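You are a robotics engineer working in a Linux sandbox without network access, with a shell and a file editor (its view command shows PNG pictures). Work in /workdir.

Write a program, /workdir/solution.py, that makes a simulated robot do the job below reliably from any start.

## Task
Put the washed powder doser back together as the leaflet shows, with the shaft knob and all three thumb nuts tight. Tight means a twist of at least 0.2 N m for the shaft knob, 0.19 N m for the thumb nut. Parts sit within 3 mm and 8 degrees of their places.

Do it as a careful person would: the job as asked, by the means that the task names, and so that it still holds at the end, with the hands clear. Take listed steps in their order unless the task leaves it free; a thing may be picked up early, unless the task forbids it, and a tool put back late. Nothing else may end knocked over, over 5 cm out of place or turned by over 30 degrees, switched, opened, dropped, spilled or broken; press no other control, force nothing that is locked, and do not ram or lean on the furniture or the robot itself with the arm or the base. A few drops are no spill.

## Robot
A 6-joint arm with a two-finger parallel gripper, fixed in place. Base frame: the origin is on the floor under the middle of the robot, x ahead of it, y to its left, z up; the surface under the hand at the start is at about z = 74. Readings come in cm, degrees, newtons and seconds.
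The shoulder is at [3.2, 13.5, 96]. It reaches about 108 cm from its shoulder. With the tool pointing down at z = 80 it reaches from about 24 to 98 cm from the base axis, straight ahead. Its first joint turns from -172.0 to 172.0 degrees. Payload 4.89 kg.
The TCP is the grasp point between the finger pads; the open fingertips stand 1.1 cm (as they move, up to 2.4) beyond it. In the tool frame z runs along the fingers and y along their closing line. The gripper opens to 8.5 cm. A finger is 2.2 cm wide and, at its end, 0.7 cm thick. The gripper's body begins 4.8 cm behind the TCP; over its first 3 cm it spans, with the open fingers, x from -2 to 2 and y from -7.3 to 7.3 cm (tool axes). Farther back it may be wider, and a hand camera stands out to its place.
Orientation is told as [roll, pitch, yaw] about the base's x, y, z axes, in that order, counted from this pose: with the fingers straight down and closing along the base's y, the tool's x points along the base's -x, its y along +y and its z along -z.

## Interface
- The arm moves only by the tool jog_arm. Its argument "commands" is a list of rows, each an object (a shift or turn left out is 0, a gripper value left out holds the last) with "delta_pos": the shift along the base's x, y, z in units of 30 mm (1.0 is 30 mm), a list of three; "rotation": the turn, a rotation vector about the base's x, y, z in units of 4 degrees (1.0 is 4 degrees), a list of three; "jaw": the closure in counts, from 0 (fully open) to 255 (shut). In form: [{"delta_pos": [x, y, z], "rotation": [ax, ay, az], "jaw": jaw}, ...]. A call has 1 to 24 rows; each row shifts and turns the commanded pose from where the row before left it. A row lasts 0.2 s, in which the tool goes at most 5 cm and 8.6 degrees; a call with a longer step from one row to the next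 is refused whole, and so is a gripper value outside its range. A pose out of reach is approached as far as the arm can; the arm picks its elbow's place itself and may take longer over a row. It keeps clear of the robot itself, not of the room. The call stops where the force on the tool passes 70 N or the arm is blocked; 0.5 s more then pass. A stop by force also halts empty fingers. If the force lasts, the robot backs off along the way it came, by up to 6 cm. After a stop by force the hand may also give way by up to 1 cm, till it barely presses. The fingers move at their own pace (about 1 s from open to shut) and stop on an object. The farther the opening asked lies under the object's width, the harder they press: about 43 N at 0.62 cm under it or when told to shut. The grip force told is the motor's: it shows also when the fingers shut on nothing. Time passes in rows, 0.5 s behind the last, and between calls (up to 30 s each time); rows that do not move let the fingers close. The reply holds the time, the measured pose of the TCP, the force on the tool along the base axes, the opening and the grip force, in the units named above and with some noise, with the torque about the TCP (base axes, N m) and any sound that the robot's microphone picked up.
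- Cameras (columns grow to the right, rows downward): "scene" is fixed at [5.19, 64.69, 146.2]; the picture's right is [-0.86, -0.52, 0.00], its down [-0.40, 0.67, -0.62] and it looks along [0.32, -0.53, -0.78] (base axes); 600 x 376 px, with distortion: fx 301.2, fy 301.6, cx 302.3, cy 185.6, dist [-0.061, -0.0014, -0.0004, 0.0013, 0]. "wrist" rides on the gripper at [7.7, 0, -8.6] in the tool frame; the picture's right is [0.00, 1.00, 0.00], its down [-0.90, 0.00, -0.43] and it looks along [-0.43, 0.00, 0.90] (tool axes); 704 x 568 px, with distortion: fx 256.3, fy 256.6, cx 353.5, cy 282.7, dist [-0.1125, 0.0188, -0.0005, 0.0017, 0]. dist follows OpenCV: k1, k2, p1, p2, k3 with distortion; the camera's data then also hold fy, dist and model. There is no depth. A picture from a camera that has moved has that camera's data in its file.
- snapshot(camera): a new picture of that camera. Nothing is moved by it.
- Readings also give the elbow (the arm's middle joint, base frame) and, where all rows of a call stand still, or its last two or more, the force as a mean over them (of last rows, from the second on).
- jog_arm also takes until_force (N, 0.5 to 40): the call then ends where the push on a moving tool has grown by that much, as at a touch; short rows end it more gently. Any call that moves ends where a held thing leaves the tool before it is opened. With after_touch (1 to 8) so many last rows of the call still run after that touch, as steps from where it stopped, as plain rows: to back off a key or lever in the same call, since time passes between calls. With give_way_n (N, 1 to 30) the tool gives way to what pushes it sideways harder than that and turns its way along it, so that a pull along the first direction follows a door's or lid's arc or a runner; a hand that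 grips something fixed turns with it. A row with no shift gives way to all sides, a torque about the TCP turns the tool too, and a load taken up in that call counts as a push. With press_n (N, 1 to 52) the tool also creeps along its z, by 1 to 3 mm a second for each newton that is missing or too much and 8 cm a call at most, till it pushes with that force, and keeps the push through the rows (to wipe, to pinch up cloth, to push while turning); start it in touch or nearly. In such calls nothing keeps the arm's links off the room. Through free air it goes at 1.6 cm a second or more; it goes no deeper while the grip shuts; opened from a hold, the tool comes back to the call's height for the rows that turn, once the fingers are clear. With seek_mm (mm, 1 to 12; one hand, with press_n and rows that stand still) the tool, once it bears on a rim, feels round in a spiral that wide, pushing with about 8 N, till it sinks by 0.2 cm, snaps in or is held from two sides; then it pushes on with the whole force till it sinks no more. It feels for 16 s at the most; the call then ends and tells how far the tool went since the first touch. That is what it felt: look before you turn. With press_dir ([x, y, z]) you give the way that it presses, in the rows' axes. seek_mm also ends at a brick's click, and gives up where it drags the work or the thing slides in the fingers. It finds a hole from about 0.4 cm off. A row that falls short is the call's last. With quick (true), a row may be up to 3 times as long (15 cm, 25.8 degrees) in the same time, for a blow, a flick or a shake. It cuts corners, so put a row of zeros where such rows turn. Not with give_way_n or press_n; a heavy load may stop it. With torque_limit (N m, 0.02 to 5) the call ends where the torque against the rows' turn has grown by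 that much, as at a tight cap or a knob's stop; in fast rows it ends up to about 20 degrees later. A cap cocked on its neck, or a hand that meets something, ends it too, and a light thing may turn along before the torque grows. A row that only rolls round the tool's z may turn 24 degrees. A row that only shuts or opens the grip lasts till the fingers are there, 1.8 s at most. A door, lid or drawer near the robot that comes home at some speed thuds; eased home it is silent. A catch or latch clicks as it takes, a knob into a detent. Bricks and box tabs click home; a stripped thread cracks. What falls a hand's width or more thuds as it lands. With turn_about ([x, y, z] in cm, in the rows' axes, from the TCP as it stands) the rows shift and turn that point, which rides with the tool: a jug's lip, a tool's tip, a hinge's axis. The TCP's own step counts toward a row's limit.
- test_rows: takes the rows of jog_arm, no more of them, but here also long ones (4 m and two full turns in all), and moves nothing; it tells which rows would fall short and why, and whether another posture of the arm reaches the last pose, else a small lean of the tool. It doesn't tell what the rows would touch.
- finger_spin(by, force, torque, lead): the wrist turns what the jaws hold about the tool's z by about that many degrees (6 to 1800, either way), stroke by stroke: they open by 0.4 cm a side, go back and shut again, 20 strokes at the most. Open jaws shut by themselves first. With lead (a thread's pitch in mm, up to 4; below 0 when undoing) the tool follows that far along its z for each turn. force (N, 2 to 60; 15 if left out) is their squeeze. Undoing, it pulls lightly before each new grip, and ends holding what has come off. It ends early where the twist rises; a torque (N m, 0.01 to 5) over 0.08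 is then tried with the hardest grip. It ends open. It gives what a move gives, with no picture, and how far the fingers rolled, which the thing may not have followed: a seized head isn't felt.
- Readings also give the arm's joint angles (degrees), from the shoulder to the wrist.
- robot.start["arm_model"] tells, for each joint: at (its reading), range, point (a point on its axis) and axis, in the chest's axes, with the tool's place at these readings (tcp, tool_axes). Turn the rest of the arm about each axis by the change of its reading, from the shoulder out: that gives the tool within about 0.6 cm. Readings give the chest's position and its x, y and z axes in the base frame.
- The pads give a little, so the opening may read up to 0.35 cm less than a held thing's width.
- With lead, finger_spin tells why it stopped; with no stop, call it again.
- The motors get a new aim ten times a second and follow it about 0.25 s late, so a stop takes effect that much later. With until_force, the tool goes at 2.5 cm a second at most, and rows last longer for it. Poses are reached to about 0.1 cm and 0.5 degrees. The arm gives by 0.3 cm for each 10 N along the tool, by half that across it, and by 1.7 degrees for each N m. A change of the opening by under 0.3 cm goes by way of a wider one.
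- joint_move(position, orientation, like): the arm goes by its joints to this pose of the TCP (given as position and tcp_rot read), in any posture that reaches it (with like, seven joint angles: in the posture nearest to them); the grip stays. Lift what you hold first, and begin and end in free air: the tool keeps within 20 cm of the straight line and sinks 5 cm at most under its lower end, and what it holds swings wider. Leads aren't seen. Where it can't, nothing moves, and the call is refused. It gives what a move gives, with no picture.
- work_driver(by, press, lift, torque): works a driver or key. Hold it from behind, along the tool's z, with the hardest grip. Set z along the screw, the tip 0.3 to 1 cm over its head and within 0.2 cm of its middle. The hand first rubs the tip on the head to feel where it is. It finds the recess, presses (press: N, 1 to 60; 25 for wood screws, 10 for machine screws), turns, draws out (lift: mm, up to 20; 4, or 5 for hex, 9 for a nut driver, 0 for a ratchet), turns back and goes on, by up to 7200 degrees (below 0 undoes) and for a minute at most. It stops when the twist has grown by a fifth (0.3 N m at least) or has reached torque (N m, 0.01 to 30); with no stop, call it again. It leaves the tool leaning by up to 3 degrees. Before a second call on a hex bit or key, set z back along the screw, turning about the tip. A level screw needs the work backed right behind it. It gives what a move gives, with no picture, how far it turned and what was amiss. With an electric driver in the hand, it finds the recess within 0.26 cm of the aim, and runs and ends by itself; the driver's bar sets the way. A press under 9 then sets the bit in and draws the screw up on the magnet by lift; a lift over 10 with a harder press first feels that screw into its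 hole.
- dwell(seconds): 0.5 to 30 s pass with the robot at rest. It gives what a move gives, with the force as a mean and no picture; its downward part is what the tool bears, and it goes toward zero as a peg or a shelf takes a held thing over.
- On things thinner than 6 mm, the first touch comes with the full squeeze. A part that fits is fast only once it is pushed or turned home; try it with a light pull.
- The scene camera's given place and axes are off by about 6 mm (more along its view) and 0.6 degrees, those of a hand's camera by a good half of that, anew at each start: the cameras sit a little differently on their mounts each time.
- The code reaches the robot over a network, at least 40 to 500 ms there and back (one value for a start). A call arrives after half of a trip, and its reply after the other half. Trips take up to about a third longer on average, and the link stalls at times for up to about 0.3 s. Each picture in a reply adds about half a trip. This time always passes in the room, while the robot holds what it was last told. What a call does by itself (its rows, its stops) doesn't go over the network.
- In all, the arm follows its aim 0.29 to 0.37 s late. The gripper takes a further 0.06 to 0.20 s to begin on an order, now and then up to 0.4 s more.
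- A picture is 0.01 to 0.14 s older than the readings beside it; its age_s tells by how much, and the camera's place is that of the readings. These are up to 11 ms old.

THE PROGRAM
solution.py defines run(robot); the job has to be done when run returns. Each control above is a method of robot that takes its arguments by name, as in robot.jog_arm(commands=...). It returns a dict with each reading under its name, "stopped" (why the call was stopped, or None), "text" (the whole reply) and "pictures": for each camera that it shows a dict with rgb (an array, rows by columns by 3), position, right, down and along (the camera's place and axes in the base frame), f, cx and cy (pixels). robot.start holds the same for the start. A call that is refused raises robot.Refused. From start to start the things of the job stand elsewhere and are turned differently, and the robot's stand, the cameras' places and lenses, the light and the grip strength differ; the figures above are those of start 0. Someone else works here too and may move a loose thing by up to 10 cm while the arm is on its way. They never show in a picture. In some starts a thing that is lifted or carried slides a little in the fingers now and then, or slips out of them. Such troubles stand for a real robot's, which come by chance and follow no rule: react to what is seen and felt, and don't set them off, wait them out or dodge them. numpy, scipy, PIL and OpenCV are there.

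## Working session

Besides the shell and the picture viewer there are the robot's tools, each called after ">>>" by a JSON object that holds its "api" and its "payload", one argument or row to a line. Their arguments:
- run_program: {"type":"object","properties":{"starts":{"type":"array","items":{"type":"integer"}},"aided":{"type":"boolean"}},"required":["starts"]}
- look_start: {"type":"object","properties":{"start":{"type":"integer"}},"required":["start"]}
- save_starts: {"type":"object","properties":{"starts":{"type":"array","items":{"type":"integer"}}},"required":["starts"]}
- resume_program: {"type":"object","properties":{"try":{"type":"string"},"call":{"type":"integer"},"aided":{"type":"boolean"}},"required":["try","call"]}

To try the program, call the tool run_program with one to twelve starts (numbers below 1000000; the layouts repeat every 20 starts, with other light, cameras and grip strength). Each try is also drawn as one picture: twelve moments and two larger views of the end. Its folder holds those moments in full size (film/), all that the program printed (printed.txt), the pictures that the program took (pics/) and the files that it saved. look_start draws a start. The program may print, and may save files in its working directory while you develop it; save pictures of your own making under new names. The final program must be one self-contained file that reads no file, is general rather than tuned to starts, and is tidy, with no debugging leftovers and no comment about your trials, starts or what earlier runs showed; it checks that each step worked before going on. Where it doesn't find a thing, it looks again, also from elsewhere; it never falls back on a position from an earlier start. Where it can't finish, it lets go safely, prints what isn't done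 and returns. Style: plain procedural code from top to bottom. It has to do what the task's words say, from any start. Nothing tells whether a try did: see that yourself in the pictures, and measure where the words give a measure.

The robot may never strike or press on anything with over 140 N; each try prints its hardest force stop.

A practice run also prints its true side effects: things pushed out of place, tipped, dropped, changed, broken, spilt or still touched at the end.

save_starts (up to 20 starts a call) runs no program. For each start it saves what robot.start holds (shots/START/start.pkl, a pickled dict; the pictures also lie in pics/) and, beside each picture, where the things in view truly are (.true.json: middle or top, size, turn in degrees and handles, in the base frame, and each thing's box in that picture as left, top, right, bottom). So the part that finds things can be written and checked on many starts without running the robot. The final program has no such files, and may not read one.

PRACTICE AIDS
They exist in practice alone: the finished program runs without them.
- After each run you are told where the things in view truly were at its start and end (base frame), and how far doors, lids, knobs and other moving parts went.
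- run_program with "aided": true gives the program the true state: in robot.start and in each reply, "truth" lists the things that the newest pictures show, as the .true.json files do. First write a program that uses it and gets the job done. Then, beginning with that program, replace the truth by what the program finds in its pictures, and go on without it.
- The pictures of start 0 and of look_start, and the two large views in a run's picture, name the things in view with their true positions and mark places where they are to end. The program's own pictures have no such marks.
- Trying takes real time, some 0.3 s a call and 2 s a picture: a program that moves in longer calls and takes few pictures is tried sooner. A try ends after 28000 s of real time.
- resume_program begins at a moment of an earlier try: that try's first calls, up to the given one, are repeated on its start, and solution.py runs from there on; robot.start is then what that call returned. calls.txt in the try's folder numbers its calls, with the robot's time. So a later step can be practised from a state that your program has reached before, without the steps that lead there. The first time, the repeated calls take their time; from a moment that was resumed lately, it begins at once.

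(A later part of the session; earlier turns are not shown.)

>>> {"api": "run_program", "payload": {
  "starts": [100,101,102,103,104,105,106,107,108,109,110,111]
}}

```text
start 100: the program ran to its end; ended at 1325 s after 618 calls; force stops 0; side effects: none; picture: runs/027_start100/film.png
truly, at the start (base frame, cm): white dosing disc middle [39.6, 47.3, 75.3], turned -94.0 degrees; blue dosing disc middle [36.7, 1.8, 75.1], turned 87.0 degrees; dosing sleeve middle [27.4, 56.7, 76.3], turned 74.0 degrees; dosing sleeve middle [42.5, 60.5, 76.3], turned 53.0 degrees; dosing sleeve middle [61.1, 54.0, 76.3], turned -167.0 degrees; dosing sleeve middle [53.8, 53.5, 76.3], turned -54.0 degrees; dosing sleeve middle [56.3, 41.1, 76.3], turned 133.0 degrees; dosing sleeve middle [60.7, 59.9, 76.3], turned -114.0 degrees; spacer ring middle [50.6, 73.3, 74.6], turned 169.0 degrees; powder wiper middle [51.7, 7.1, 75.6], turned 11.0 degrees; hopper bridge middle [39.6, 26.0, 74.5], turned -98.0 degrees; steel hopper middle [64.3, 10.4, 79.6], turned -153.0 degrees; lump screen middle [43.9, -18.2, 75.5], turned -1.0 degrees; hopper lid middle [30.4, -14.2, 75.5], turned 2.0 degrees; shaft knob middle [33.6, 72.8, 75.1], turned 75.0 degrees; thumb nut middle [48.3, 59.3, 74.8], turned 4.0 degrees
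truly, at the end (base frame, cm): white dosing disc middle [54.0, 25.0, 79.9], turned -150.0 degrees; blue dosing disc middle [54.0, 25.0, 83.5], turned 90.0 degrees; dosing sleeve middle [56.4, 20.9, 80.9], turned 1.0 degrees; dosing sleeve middle [51.7, 20.9, 80.9], turned 100.0 degrees; dosing sleeve middle [51.6, 29.2, 80.9], turned 133.0 degrees; dosing sleeve middle [56.4, 29.2, 80.9], turned -10.0 degrees; dosing sleeve middle [49.2, 25.0, 80.9], turned -136.0 degrees; powder wiper middle [50.0, 32.0, 84.5], turned -91.0 degrees; hopper bridge middle [58.8, 25.0, 85.7], turned 90.0 degrees; steel hopper middle [58.8, 25.0, 89.0], turned -138.0 degrees; hopper lid middle [58.8, 25.1, 95.5], turned 77.0 degrees; shaft knob middle [54.0, 25.0, 85.7], turned 179.0 degrees; thumb nut middle [58.8, 35.0, 87.0], turned 122.0 degrees; thumb nut middle [50.0, 35.0, 86.5], turned -35.0 degrees; thumb nut middle [58.8, 15.0, 87.0], turned -39.0 degrees; leaflet middle [76.9, 46.7, 87.3], turned -95.0 degrees
sleeve: it isn't where it was
The doser is assembled.

start 101: the program ran to its end; ended at 1012 s after 489 calls; force stops 0; side effects: none; picture: runs/027_start101/film.png
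truly, at the start (base frame, cm): white dosing disc middle [61.9, -1.3, 75.3], turned -132.0 degrees; blue dosing disc middle [28.7, -36.6, 75.1], turned -128.0 degrees; dosing sleeve middle [68.0, -41.5, 76.3], turned -143.0 degrees; dosing sleeve middle [44.1, -23.0, 76.3], turned 143.0 degrees; dosing sleeve middle [49.6, -18.5, 76.3], turned 28.0 degrees; dosing sleeve middle [74.9, -10.2, 76.3], turned -116.0 degrees; dosing sleeve middle [68.1, -16.5, 76.3], turned 159.0 degrees; dosing sleeve middle [67.7, 13.8, 76.3], turned -173.0 degrees; spacer ring middle [74.0, -19.5, 74.6], turned -82.0 degrees; powder wiper middle [59.8, -50.0, 75.1], turned -178.0 degrees; hopper bridge middle [41.6, -13.6, 74.5], turned 44.0 degrees; steel hopper middle [33.6, -54.4, 80.2], turned -135.0 degrees; lump screen middle [25.1, -67.8, 75.5], turned 149.0 degrees; hopper lid middle [10.6, -49.0, 75.5], turned -159.0 degrees; shaft knob middle [87.6, -10.4, 75.1], turned 140.0 degrees; thumb nut middle [78.3, 10.7, 74.8], turned -157.0 degrees
truly, at the end (base frame, cm): white dosing disc middle [59.4, -31.1, 79.9], turned -136.0 degrees; blue dosing disc middle [59.4, -31.1, 83.5], turned -75.0 degrees; dosing sleeve middle [56.1, -27.7, 80.9], turned 172.0 degrees; dosing sleeve middle [64.0, -29.9, 80.9], turned 102.0 degrees; dosing sleeve middle [54.8, -32.3, 80.9], turned 137.0 degrees; dosing sleeve middle [60.7, -26.5, 80.9], turned 99.0 degrees; dosing sleeve middle [58.1, -35.7, 80.9], turned 127.0 degrees; powder wiper middle [61.5, -23.4, 84.5], turned -135.0 degrees; hopper bridge middle [62.8, -34.5, 85.7], turned -135.0 degrees; steel hopper middle [62.8, -34.5, 89.0], turned -105.0 degrees; hopper lid middle [62.8, -34.6, 95.5], turned -99.0 degrees;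 shaft knob middle [59.4, -31.1, 85.7], turned 89.0 degrees; thumb nut middle [55.7, -41.6, 87.0], turned -72.0 degrees; thumb nut middle [69.9, -27.4, 87.0], turned 148.0 degrees; thumb nut middle [63.6, -21.2, 86.5], turned 161.0 degrees; leaflet middle [92.5, -31.6, 87.3], turned -136.0 degrees
The doser is assembled.

start 102: the program ran to its end; ended at 1771 s after 868 calls; force stops 0; side effects: none; picture: runs/027_start102/film.png
truly, at the start (base frame, cm): white dosing disc middle [75.4, -0.8, 75.3], turned -142.0 degrees; blue dosing disc middle [42.8, -33.1, 75.1], turned -139.0 degrees; dosing sleeve middle [100.6, -13.9, 76.3], turned 123.0 degrees; dosing sleeve middle [93.8, -19.7, 76.3], turned 164.0 degrees; dosing sleeve middle [91.7, 8.7, 76.3], turned 71.0 degrees; dosing sleeve middle [86.1, 15.9, 76.3], turned 91.0 degrees; dosing sleeve middle [90.8, -12.9, 76.3], turned -132.0 degrees; dosing sleeve middle [84.9, 6.5, 76.3], turned 15.0 degrees; spacer ring middle [93.2, 20.8, 74.6], turned 87.0 degrees; powder wiper middle [51.5, -23.3, 75.1], turned 163.0 degrees; hopper bridge middle [64.1, -24.2, 74.5], turned -143.0 degrees; steel hopper middle [66.1, -57.3, 79.6], turned -114.0 degrees; lump screen middle [40.1, -65.2, 75.5], turned -129.0 degrees; hopper lid middle [31.0, -45.7, 75.5], turned -40.0 degrees; shaft knob middle [105.6, -1.3, 75.1], turned -47.0 degrees; thumb nut middle [81.5, -19.5, 74.8], turned 65.0 degrees
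truly, at the end (base frame, cm): white dosing disc middle [73.6, -31.1, 79.9], turned 165.0 degrees; blue dosing disc middle [73.6, -31.1, 83.5], turned -135.0 degrees; dosing sleeve middle [74.9, -26.5, 80.9], turned 62.0 degrees; dosing sleeve middle [70.2, -27.7, 80.9], turned 43.0 degrees; dosing sleeve middle [68.9, -32.3, 80.9], turned -18.0 degrees; dosing sleeve middle [78.2, -29.8, 80.9], turned -86.0 degrees; dosing sleeve middle [72.3, -35.7, 80.9], turned -164.0 degrees; powder wiper middle [75.7, -23.4, 84.5], turned -135.0 degrees; hopper bridge middle [77.0, -34.5, 85.7], turned -135.0 degrees; steel hopper middle [77.0, -34.5, 89.0], turned -98.0 degrees; hopper lid middle [76.9, -34.6, 95.5], turned 5.0 degrees; shaft knob middle [73.5, -31.1, 85.7], turned 39.0 degrees; thumb nut middle [77.8, -21.2, 86.5], turned 160.0 degrees; thumb nut middle [69.9, -41.6, 87.0], turned 61.0 degrees; thumb nut middle [84.0, -27.5, 87.0], turned -87.0 degrees; wiper rest middle [54.4, -41.7, 74.8], turned -135.0 degrees
sleeve: it isn't where it was
sleeve: the move ended early (stopped in row 8: the held thing left the tool; the commanded pose is now the measured one)
sleeve: the move ended early (out of reach)
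The doser is assembled.

start 103: the program ran to its end; ended at 1124 s after 533 calls; force stops 0; side effects: none; picture: runs/027_start103/film.png
truly, at the start (base frame, cm): white dosing disc middle [69.2, -3.2, 75.3], turned 46.0 degrees; blue dosing disc middle [31.6, -28.0, 75.1], turned -137.0 degrees; dosing sleeve middle [44.5, -10.1, 76.3], turned 112.0 degrees; dosing sleeve middle [77.1, -20.3, 76.3], turned -177.0 degrees; dosing sleeve middle [83.1, -7.8, 76.3], turned -85.0 degrees; dosing sleeve middle [55.4, 3.0, 76.3], turned 110.0 degrees; dosing sleeve middle [74.2, 10.9, 76.3], turned 76.0 degrees; dosing sleeve middle [85.2, 0.9, 76.3], turned 106.0 degrees; spacer ring middle [79.0, 15.8, 74.6], turned -175.0 degrees; powder wiper middle [44.3, -38.3, 75.7], turned -118.0 degrees; hopper bridge middle [53.2, -18.5, 74.5], turned -118.0 degrees; steel hopper middle [55.6, -44.6, 79.6], turned 72.0 degrees; lump screen middle [27.7, -53.9, 75.5], turned -147.0 degrees; hopper lid middle [18.0, -40.7, 75.5], turned -123.0 degrees; shaft knob middle [94.5, 10.1, 75.1], turned -92.0 degrees; thumb nut middle [89.4, -15.3, 74.8], turned 74.0 degrees
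truly, at the end (base frame, cm): white dosing disc middle [62.9, -27.6, 79.9], turned 45.0 degrees; blue dosing disc middle [62.9, -27.6, 83.5], turned -135.0 degrees; dosing sleeve middle [67.6, -26.4, 80.9], turned 172.0 degrees; dosing sleeve middle [64.2, -23.0, 80.9], turned -131.0 degrees; dosing sleeve middle [59.6, -24.2, 80.9], turned 95.0 degrees; dosing sleeve middle [61.6, -32.3, 80.9], turned 17.0 degrees; dosing sleeve middle [58.3, -28.9, 80.9], turned 0.0 degrees; powder wiper middle [65.0, -19.8, 84.5], turned -136.0 degrees; hopper bridge middle [66.4, -30.9, 85.7], turned 45.0 degrees; steel hopper middle [66.3, -31.0, 89.0], turned 87.0 degrees; hopper lid middle [66.4, -31.0, 95.5], turned -78.0 degrees; shaft knob middle [62.9, -27.6, 85.7], turned -50.0 degrees; thumb nut middle [67.2, -17.7, 86.5], turned -138.0 degrees; thumb nut middle [59.3, -38.0, 87.0], turned 80.0 degrees; thumb nut middle [73.4, -23.9, 87.0], turned 6.0 degrees; leaflet middle [97.6, -26.3, 87.3], turned -133.0 degrees
sleeve: it isn't where it was
The doser is assembled.

start 104: the program ran to its end; ended at 1297 s after 605 calls; force stops 0; side effects: none; picture: runs/027_start104/film.png
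truly, at the start (base frame, cm): white dosing disc middle [35.7, 39.1, 75.3], turned -68.0 degrees; blue dosing disc middle [35.4, -3.8, 75.1], turned 8.0 degrees; dosing sleeve middle [65.3, 53.1, 76.3], turned -155.0 degrees; dosing sleeve middle [65.0, 36.8, 76.3], turned -173.0 degrees; dosing sleeve middle [44.9, 54.3, 76.3], turned 68.0 degrees; dosing sleeve middle [64.7, 23.1, 76.3], turned 32.0 degrees; dosing sleeve middle [63.0, 46.8, 76.3], turned -168.0 degrees; dosing sleeve middle [54.1, 62.5, 76.3], turned -157.0 degrees; spacer ring middle [50.6, 42.3, 74.6], turned -14.0 degrees; powder wiper middle [31.5, -19.5, 75.1], turned -75.0 degrees; hopper bridge middle [36.1, 14.6, 74.5], turned 0.0 degrees; steel hopper middle [78.1, 1.0, 79.6], turned -81.0 degrees; lump screen middle [61.6, -35.8, 75.5], turned 0.0 degrees; hopper lid middle [33.6, -33.0, 75.5], turned -42.0 degrees; shaft knob middle [47.6, 60.0, 75.1], turned 170.0 degrees; thumb nut middle [34.2, 24.6, 74.8], turned -159.0 degrees
truly, at the end (base frame, cm): white dosing disc middle [54.0, 15.0, 79.9], turned -91.0 degrees; blue dosing disc middle [54.0, 15.0, 83.5], turned 30.0 degrees; dosing sleeve middle [51.5, 10.9, 80.9], turned 94.0 degrees; dosing sleeve middle [56.5, 19.1, 80.9], turned -113.0 degrees; dosing sleeve middle [49.2, 15.1, 80.9], turned 52.0 degrees; dosing sleeve middle [51.7, 19.2, 80.9], turned 147.0 degrees; dosing sleeve middle [56.3, 10.8, 80.9], turned 147.0 degrees; powder wiper middle [50.1, 22.0, 84.5], turned -89.0 degrees; hopper bridge middle [58.8, 15.0, 85.7], turned 90.0 degrees; steel hopper middle [58.8, 15.0, 89.0], turned -67.0 degrees; hopper lid middle [58.7, 15.1, 95.5], turned 33.0 degrees; shaft knob middle [54.0, 15.0, 85.7], turned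 -70.0 degrees; thumb nut middle [58.8, 5.0, 87.0], turned -56.0 degrees; thumb nut middle [50.0, 25.0, 86.5], turned -94.0 degrees; thumb nut middle [58.8, 25.0, 87.0], turned 108.0 degrees; leaflet middle [80.3, 34.0, 87.3], turned -92.0 degrees
sleeve: it isn't where it was
sleeve: the move ended early (stopped in row 11: the held thing left the tool; the commanded pose is now the measured one)
bridge: the move ended early (stopped in row 9: the held thing left the tool; the commanded pose is now the measured one)
The doser is assembled.

start 105: the program ran to its end; ended at 1200 s after 585 calls; force stops 0; side effects: none; picture: runs/027_start105/film.png
truly, at the start (base frame, cm): white dosing disc middle [71.9, 4.9, 75.3], turned -122.0 degrees; blue dosing disc middle [35.2, -26.5, 75.1], turned -136.0 degrees; dosing sleeve middle [87.3, -13.8, 76.3], turned -12.0 degrees; dosing sleeve middle [56.8, -0.8, 76.3], turned 166.0 degrees; dosing sleeve middle [93.1, -9.4, 76.3], turned 145.0 degrees; dosing sleeve middle [42.4, -10.5, 76.3], turned -41.0 degrees; dosing sleeve middle [80.7, -10.0, 76.3], turned -148.0 degrees; dosing sleeve middle [82.0, -19.1, 76.3], turned 162.0 degrees; spacer ring middle [91.7, 28.7, 74.6], turned -10.0 degrees; powder wiper middle [55.0, -56.8, 75.1], turned 109.0 degrees; hopper bridge middle [57.3, -12.2, 74.5], turned -139.0 degrees; steel hopper middle [60.0, -39.2, 79.6], turned 61.0 degrees; lump screen middle [31.8, -44.9, 75.5], turned -150.0 degrees; hopper lid middle [19.8, -35.4, 75.5], turned -95.0 degrees; shaft knob middle [89.8, 20.6, 75.1], turned -11.0 degrees; thumb nut middle [50.1, -10.7, 74.8], turned 159.0 degrees
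truly, at the end (base frame, cm): white dosing disc middle [66.5, -24.0, 79.9], turned -135.0 degrees; blue dosing disc middle [66.5, -24.1, 83.5], turned -75.0 degrees; dosing sleeve middle [63.0, -20.7, 80.9], turned -20.0 degrees; dosing sleeve middle [67.7, -19.4, 80.9], turned 107.0 degrees; dosing sleeve middle [65.3, -28.7, 80.9], turned 102.0 degrees; dosing sleeve middle [61.9, -25.3, 80.9], turned 34.0 degrees; dosing sleeve middle [71.1, -22.8, 80.9], turned -104.0 degrees; powder wiper middle [68.5, -16.3, 84.5], turned -136.0 degrees; hopper bridge middle [69.8, -27.5, 85.7], turned 45.0 degrees; steel hopper middle [69.8, -27.5, 89.0], turned 60.0 degrees; hopper lid middle [69.9, -27.4, 95.5], turned -35.0 degrees; shaft knob middle [66.5, -24.1, 85.7], turned 56.0 degrees; thumb nut middle [70.7, -14.2, 86.5], turned -79.0 degrees; thumb nut middle [62.8, -34.5, 87.0], turned 85.0 degrees; thumb nut middle [76.9, -20.4, 87.0], turned -36.0 degrees; leaflet middle [100.3, -23.6, 87.3], turned -132.0 degrees
sleeve: it isn't where it was
The doser is assembled.

start 106: the program ran to its end; ended at 1267 s after 633 calls; force stops 0; side effects: none; picture: runs/027_start106/film.png
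truly, at the start (base frame, cm): white dosing disc middle [57.3, -1.6, 75.3], turned -128.0 degrees; blue dosing disc middle [27.6, -29.8, 75.1], turned -145.0 degrees; dosing sleeve middle [71.6, 17.5, 76.3], turned -10.0 degrees; dosing sleeve middle [71.8, -4.0, 76.3], turned -53.0 degrees; dosing sleeve middle [83.0, 13.9, 76.3], turned -111.0 degrees; dosing sleeve middle [75.2, -15.8, 76.3], turned 8.0 degrees; dosing sleeve middle [85.7, -11.4, 76.3], turned -134.0 degrees; dosing sleeve middle [81.8, -5.6, 76.3], turned 24.0 degrees; spacer ring middle [73.4, 8.2, 74.6], turned -88.0 degrees; powder wiper middle [12.3, -52.0, 75.1], turned 103.0 degrees; hopper bridge middle [44.7, -14.2, 74.5], turned -25.0 degrees; steel hopper middle [55.6, -45.0, 79.6], turned -39.0 degrees; lump screen middle [25.9, -62.3, 75.5], turned 101.0 degrees; hopper lid middle [15.9, -39.5, 75.5], turned 47.0 degrees; shaft knob middle [65.5, -15.4, 75.1], turned -179.0 degrees; thumb nut middle [44.2, 1.7, 74.8], turned 14.0 degrees
truly, at the end (base frame, cm): white dosing disc middle [55.8, -27.6, 79.9], turned -135.0 degrees; blue dosing disc middle [55.9, -27.6, 83.5], turned -135.0 degrees; dosing sleeve middle [51.2, -28.9, 80.9], turned -131.0 degrees; dosing sleeve middle [60.5, -26.3, 80.9], turned -159.0 degrees; dosing sleeve middle [54.6, -32.2, 80.9], turned -20.0 degrees; dosing sleeve middle [57.0, -23.0, 80.9], turned 166.0 degrees; dosing sleeve middle [52.4, -24.2, 80.9], turned 9.0 degrees; powder wiper middle [57.9, -19.8, 84.5], turned -136.0 degrees; hopper bridge middle [59.3, -31.0, 85.7], turned -135.0 degrees; steel hopper middle [59.3, -31.0, 89.0], turned -24.0 degrees; hopper lid middle [59.3, -31.1, 95.5], turned 92.0 degrees; shaft knob middle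 [55.9, -27.6, 85.7], turned 69.0 degrees; thumb nut middle [60.1, -17.7, 86.5], turned -19.0 degrees; thumb nut middle [52.2, -38.1, 87.0], turned -101.0 degrees; thumb nut middle [66.3, -23.9, 87.0], turned -31.0 degrees; leaflet middle [90.7, -29.1, 87.3], turned -135.0 degrees
The doser is assembled.

start 107: the program ran to its end; ended at 1162 s after 536 calls; force stops 0; side effects: none; picture: runs/027_start107/film.png
truly, at the start (base frame, cm): white dosing disc middle [58.8, -7.4, 75.3], turned -145.0 degrees; blue dosing disc middle [18.4, -36.0, 75.1], turned -144.0 degrees; dosing sleeve middle [62.3, -20.9, 76.3], turned 139.0 degrees; dosing sleeve middle [71.8, 17.3, 76.3], turned 144.0 degrees; dosing sleeve middle [79.1, -3.8, 76.3], turned -156.0 degrees; dosing sleeve middle [68.9, -16.4, 76.3], turned 156.0 degrees; dosing sleeve middle [70.5, -25.1, 76.3], turned 99.0 degrees; dosing sleeve middle [56.9, 7.9, 76.3], turned 67.0 degrees; spacer ring middle [73.5, -0.2, 74.6], turned 156.0 degrees; powder wiper middle [45.5, -49.5, 75.1], turned 52.0 degrees; hopper bridge middle [43.6, -23.6, 74.5], turned -141.0 degrees; steel hopper middle [38.4, -62.4, 79.6], turned 131.0 degrees; lump screen middle [13.1, -54.6, 75.5], turned 116.0 degrees; hopper lid middle [25.9, -20.4, 75.5], turned -159.0 degrees; shaft knob middle [83.8, 2.5, 75.1], turned -97.0 degrees; thumb nut middle [43.9, -8.9, 74.8], turned 45.0 degrees
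truly, at the end (base frame, cm): white dosing disc middle [52.3, -31.1, 79.9], turned 165.0 degrees; blue dosing disc middle [52.3, -31.1, 83.5], turned -135.0 degrees; dosing sleeve middle [51.1, -35.7, 80.9], turned 84.0 degrees; dosing sleeve middle [49.0, -27.8, 80.9], turned -156.0 degrees; dosing sleeve middle [53.6, -26.5, 80.9], turned 126.0 degrees; dosing sleeve middle [57.0, -29.9, 80.9], turned 159.0 degrees; dosing sleeve middle [47.7, -32.4, 80.9], turned -53.0 degrees; powder wiper middle [54.4, -23.4, 84.5], turned -135.0 degrees; hopper bridge middle [55.8, -34.5, 85.7], turned -135.0 degrees; steel hopper middle [55.8, -34.5, 89.0], turned 159.0 degrees; hopper lid middle [55.8, -34.5, 95.5], turned -129.0 degrees; shaft knob middle [52.3, -31.1, 85.7], turned -59.0 degrees; thumb nut middle [56.6, -21.2, 86.5], turned 162.0 degrees; thumb nut middle [48.6, -41.6, 87.0], turned -22.0 degrees; thumb nut middle [62.8, -27.4, 87.0], turned 98.0 degrees; leaflet middle [85.0, -34.1, 87.3], turned -130.0 degrees
The doser is assembled.

start 108: the program ran to its end; ended at 2209 s after 847 calls; force stops 0; side effects: none; picture: runs/027_start108/film.png
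truly, at the start (base frame, cm): white dosing disc middle [49.6, -7.0, 75.3], turned 142.0 degrees; blue dosing disc middle [22.5, -34.3, 75.1], turned -139.0 degrees; dosing sleeve middle [61.0, -19.1, 76.3], turned 108.0 degrees; dosing sleeve middle [67.9, -29.6, 76.3], turned 104.0 degrees; dosing sleeve middle [67.3, 0.1, 76.3], turned 111.0 degrees; dosing sleeve middle [74.3, -2.6, 76.3], turned -126.0 degrees; dosing sleeve middle [63.7, 7.9, 76.3], turned 25.0 degrees; dosing sleeve middle [66.5, -14.6, 76.3], turned -163.0 degrees; spacer ring middle [75.3, -19.8, 74.6], turned -6.0 degrees; powder wiper middle [33.6, -45.0, 75.4], turned -62.0 degrees; hopper bridge middle [35.0, -24.0, 74.5], turned -20.0 degrees; steel hopper middle [46.8, -61.9, 79.6], turned -50.0 degrees; lump screen middle [5.6, -56.3, 75.5], turned 49.0 degrees; hopper lid middle [9.0, -43.2, 75.5], turned -56.0 degrees; shaft knob middle [67.8, 18.8, 75.1], turned 172.0 degrees; thumb nut middle [68.8, 10.7, 74.8], turned -142.0 degrees
truly, at the end (base frame, cm): white dosing disc middle [48.8, -34.6, 79.9], turned 104.0 degrees; blue dosing disc middle [48.8, -34.6, 83.5], turned -135.0 degrees; dosing sleeve middle [47.5, -39.2, 80.9], turned -9.0 degrees; dosing sleeve middle [50.2, -30.1, 80.9], turned 63.0 degrees; dosing sleeve middle [45.5, -31.2, 80.9], turned -140.0 degrees; dosing sleeve middle [44.1, -35.8, 80.9], turned -95.0 degrees; dosing sleeve middle [53.5, -33.5, 80.9], turned 107.0 degrees; powder wiper middle [50.9, -26.9, 84.5], turned -136.0 degrees; hopper bridge middle [52.2, -38.0, 85.7], turned -135.0 degrees; steel hopper middle [52.2, -38.0, 89.0], turned -35.0 degrees; hopper lid middle [52.2, -37.9, 95.5], turned 5.0 degrees; shaft knob middle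 [48.8, -34.6, 85.7], turned -61.0 degrees; thumb nut middle [45.1, -45.1, 87.0], turned -78.0 degrees; thumb nut middle [53.0, -24.7, 86.5], turned 41.0 degrees; thumb nut middle [59.3, -31.0, 87.0], turned 29.0 degrees; wiper rest middle [32.4, -42.2, 74.8], turned -126.0 degrees
white disc: the move ended early (stopped in row 10: the held thing left the tool; the commanded pose is now the measured one)
sleeve: the move ended early (stopped in row 10: the held thing left the tool; the commanded pose is now the measured one)
knob: it slipped out of the fingers
wiper: it isn't where it was
The doser is assembled.

start 109: the program ran to its end; ended at 1020 s after 480 calls; force stops 0; side effects: none; picture: runs/027_start109/film.png
truly, at the start (base frame, cm): white dosing disc middle [50.9, -4.9, 75.3], turned -135.0 degrees; blue dosing disc middle [23.4, -30.3, 75.1], turned 77.0 degrees; dosing sleeve middle [28.5, -16.3, 76.3], turned -35.0 degrees; dosing sleeve middle [61.0, -26.2, 76.3], turned 111.0 degrees; dosing sleeve middle [58.8, -16.2, 76.3], turned 49.0 degrees; dosing sleeve middle [78.9, -9.9, 76.3], turned 138.0 degrees; dosing sleeve middle [49.6, -19.6, 76.3], turned -147.0 degrees; dosing sleeve middle [66.6, -15.9, 76.3], turned -69.0 degrees; spacer ring middle [76.1, 7.5, 74.6], turned -37.0 degrees; powder wiper middle [30.5, -46.6, 75.7], turned -100.0 degrees; hopper bridge middle [39.1, -18.9, 74.5], turned -45.0 degrees; steel hopper middle [38.2, -54.7, 79.6], turned 147.0 degrees; lump screen middle [13.9, -66.0, 75.5], turned -39.0 degrees; hopper lid middle [13.3, -45.2, 75.5], turned -127.0 degrees; shaft knob middle [60.6, 3.4, 75.1], turned 82.0 degrees; thumb nut middle [69.2, -20.8, 74.8], turned -27.0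 degrees
truly, at the end (base frame, cm): white dosing disc middle [48.8, -34.7, 79.9], turned -135.0 degrees; blue dosing disc middle [48.8, -34.6, 83.5], turned 105.0 degrees; dosing sleeve middle [44.1, -35.9, 80.9], turned -93.0 degrees; dosing sleeve middle [50.0, -30.1, 80.9], turned 16.0 degrees; dosing sleeve middle [47.4, -39.3, 80.9], turned 93.0 degrees; dosing sleeve middle [53.5, -33.5, 80.9], turned 151.0 degrees; dosing sleeve middle [45.4, -31.3, 80.9], turned -70.0 degrees; powder wiper middle [50.9, -26.9, 84.5], turned -135.0 degrees; hopper bridge middle [52.2, -38.1, 85.7], turned -135.0 degrees; steel hopper middle [52.2, -38.1, 89.0], turned 161.0 degrees; hopper lid middle [52.2, -38.1, 95.5], turned -66.0 degrees; shaft knob middle [48.8, -34.6, 85.7], turned 176.0 degrees; thumb nut middle [59.3, -31.0, 87.0], turned 42.0 degrees; thumb nut middle [45.1, -45.1, 87.0], turned -141.0 degrees; thumb nut middle [53.0, -24.7, 86.5], turned 101.0 degrees; wiper rest middle [29.8, -45.8, 74.8], turned -150.0 degrees
The doser is assembled.

start 110: the program ran to its end; ended at 1175 s after 586 calls; force stops 0; side effects: none; picture: runs/027_start110/film.png
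truly, at the start (base frame, cm): white dosing disc middle [58.5, 7.6, 75.3], turned 50.0 degrees; blue dosing disc middle [27.4, -26.0, 75.1], turned 142.0 degrees; dosing sleeve middle [72.5, 18.7, 76.3], turned -114.0 degrees; dosing sleeve middle [91.9, 2.0, 76.3], turned 105.0 degrees; dosing sleeve middle [87.6, 15.1, 76.3], turned -44.0 degrees; dosing sleeve middle [68.5, -33.8, 76.3], turned 170.0 degrees; dosing sleeve middle [74.0, 8.5, 76.3], turned 20.0 degrees; dosing sleeve middle [86.3, 6.5, 76.3], turned 77.0 degrees; spacer ring middle [82.3, -7.3, 74.6], turned 111.0 degrees; powder wiper middle [41.2, -8.8, 75.1], turned -127.0 degrees; hopper bridge middle [49.7, -16.0, 74.5], turned -123.0 degrees; steel hopper middle [54.2, -49.3, 79.6], turned -4.0 degrees; lump screen middle [23.5, -45.3, 75.5], turned -112.0 degrees; hopper lid middle [15.0, -35.8, 75.5], turned -135.0 degrees; shaft knob middle [78.9, 15.5, 75.1], turned 113.0 degrees; thumb nut middle [78.6, 23.4, 74.8], turned -23.0 degrees
truly, at the end (base frame, cm): white dosing disc middle [59.4, -24.0, 79.9], turned 45.0 degrees; blue dosing disc middle [59.4, -24.1, 83.5], turned 165.0 degrees; dosing sleeve middle [54.8, -25.3, 80.9], turned 126.0 degrees; dosing sleeve middle [56.0, -20.6, 80.9], turned 67.0 degrees; dosing sleeve middle [58.2, -28.7, 80.9], turned -104.0 degrees; dosing sleeve middle [64.0, -22.8, 80.9], turned 60.0 degrees; dosing sleeve middle [60.6, -19.5, 80.9], turned 1.0 degrees; powder wiper middle [61.5, -16.3, 84.5], turned -135.0 degrees; hopper bridge middle [62.8, -27.5, 85.7], turned 45.0 degrees; steel hopper middle [62.8, -27.5, 89.0], turned 11.0 degrees; hopper lid middle [62.8, -27.5, 95.5], turned -90.0 degrees; shaft knob middle [59.4,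 -24.0, 85.7], turned -171.0 degrees; thumb nut middle [55.7, -34.5, 87.0], turned 45.0 degrees; thumb nut middle [69.9, -20.4, 87.0], turned -67.0 degrees; thumb nut middle [63.6, -14.1, 86.5], turned -139.0 degrees; wiper rest middle [40.3, -34.6, 74.8], turned -135.0 degrees
sleeve: it isn't where it was
The doser is assembled.

start 111: the program ran to its end; ended at 1199 s after 621 calls; force stops 0; side effects: none; picture: runs/027_start111/film.png
truly, at the start (base frame, cm): white dosing disc middle [53.8, -2.9, 75.3], turned -132.0 degrees; blue dosing disc middle [21.3, -33.7, 75.1], turned -126.0 degrees; dosing sleeve middle [68.6, -9.5, 76.3], turned 170.0 degrees; dosing sleeve middle [41.5, 0.2, 76.3], turned -136.0 degrees; dosing sleeve middle [72.1, 13.3, 76.3], turned -93.0 degrees; dosing sleeve middle [75.5, -2.8, 76.3], turned 121.0 degrees; dosing sleeve middle [61.5, -15.6, 76.3], turned 156.0 degrees; dosing sleeve middle [73.4, -16.3, 76.3], turned 91.0 degrees; spacer ring middle [59.2, 7.7, 74.6], turned 108.0 degrees; powder wiper middle [35.6, -42.2, 75.6], turned 128.0 degrees; hopper bridge middle [32.0, -11.2, 74.5], turned 47.0 degrees; steel hopper middle [43.0, -52.2, 79.6], turned -19.0 degrees; lump screen middle [40.1, -24.1, 75.5], turned 84.0 degrees; hopper lid middle [9.8, -54.4, 75.5], turned -108.0 degrees; shaft knob middle [85.9, -3.7, 75.1], turned 28.0 degrees; thumb nut middle [66.1, 19.6, 74.8], turned -151.0 degrees
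truly, at the end (base frame, cm): white dosing disc middle [52.3, -31.1, 79.9], turned -136.0 degrees; blue dosing disc middle [52.3, -31.1, 83.5], turned -75.0 degrees; dosing sleeve middle [53.6, -26.5, 80.9], turned 109.0 degrees; dosing sleeve middle [49.0, -27.7, 80.9], turned -151.0 degrees; dosing sleeve middle [51.0, -35.6, 80.9], turned -153.0 degrees; dosing sleeve middle [47.7, -32.3, 80.9], turned 15.0 degrees; dosing sleeve middle [57.0, -30.0, 80.9], turned 0.0 degrees; powder wiper middle [54.4, -23.3, 84.5], turned -136.0 degrees; hopper bridge middle [55.7, -34.5, 85.7], turned -135.0 degrees; steel hopper middle [55.7, -34.5, 89.0], turned -4.0 degrees; hopper lid middle [55.7, -34.4, 95.5], turned -48.0 degrees; shaft knob middle [52.3, -31.1, 85.7], turned 116.0 degrees; thumb nut middle [48.6, -41.6, 87.0], turned -61.0 degrees; thumb nut middle [62.8, -27.4, 87.0], turned 134.0 degrees; thumb nut middle [56.6, -21.2, 86.5], turned -139.0 degrees; wiper rest middle [35.5, -40.8, 74.8], turned -137.0 degrees
white disc: it isn't where it was
The doser is assembled.
```

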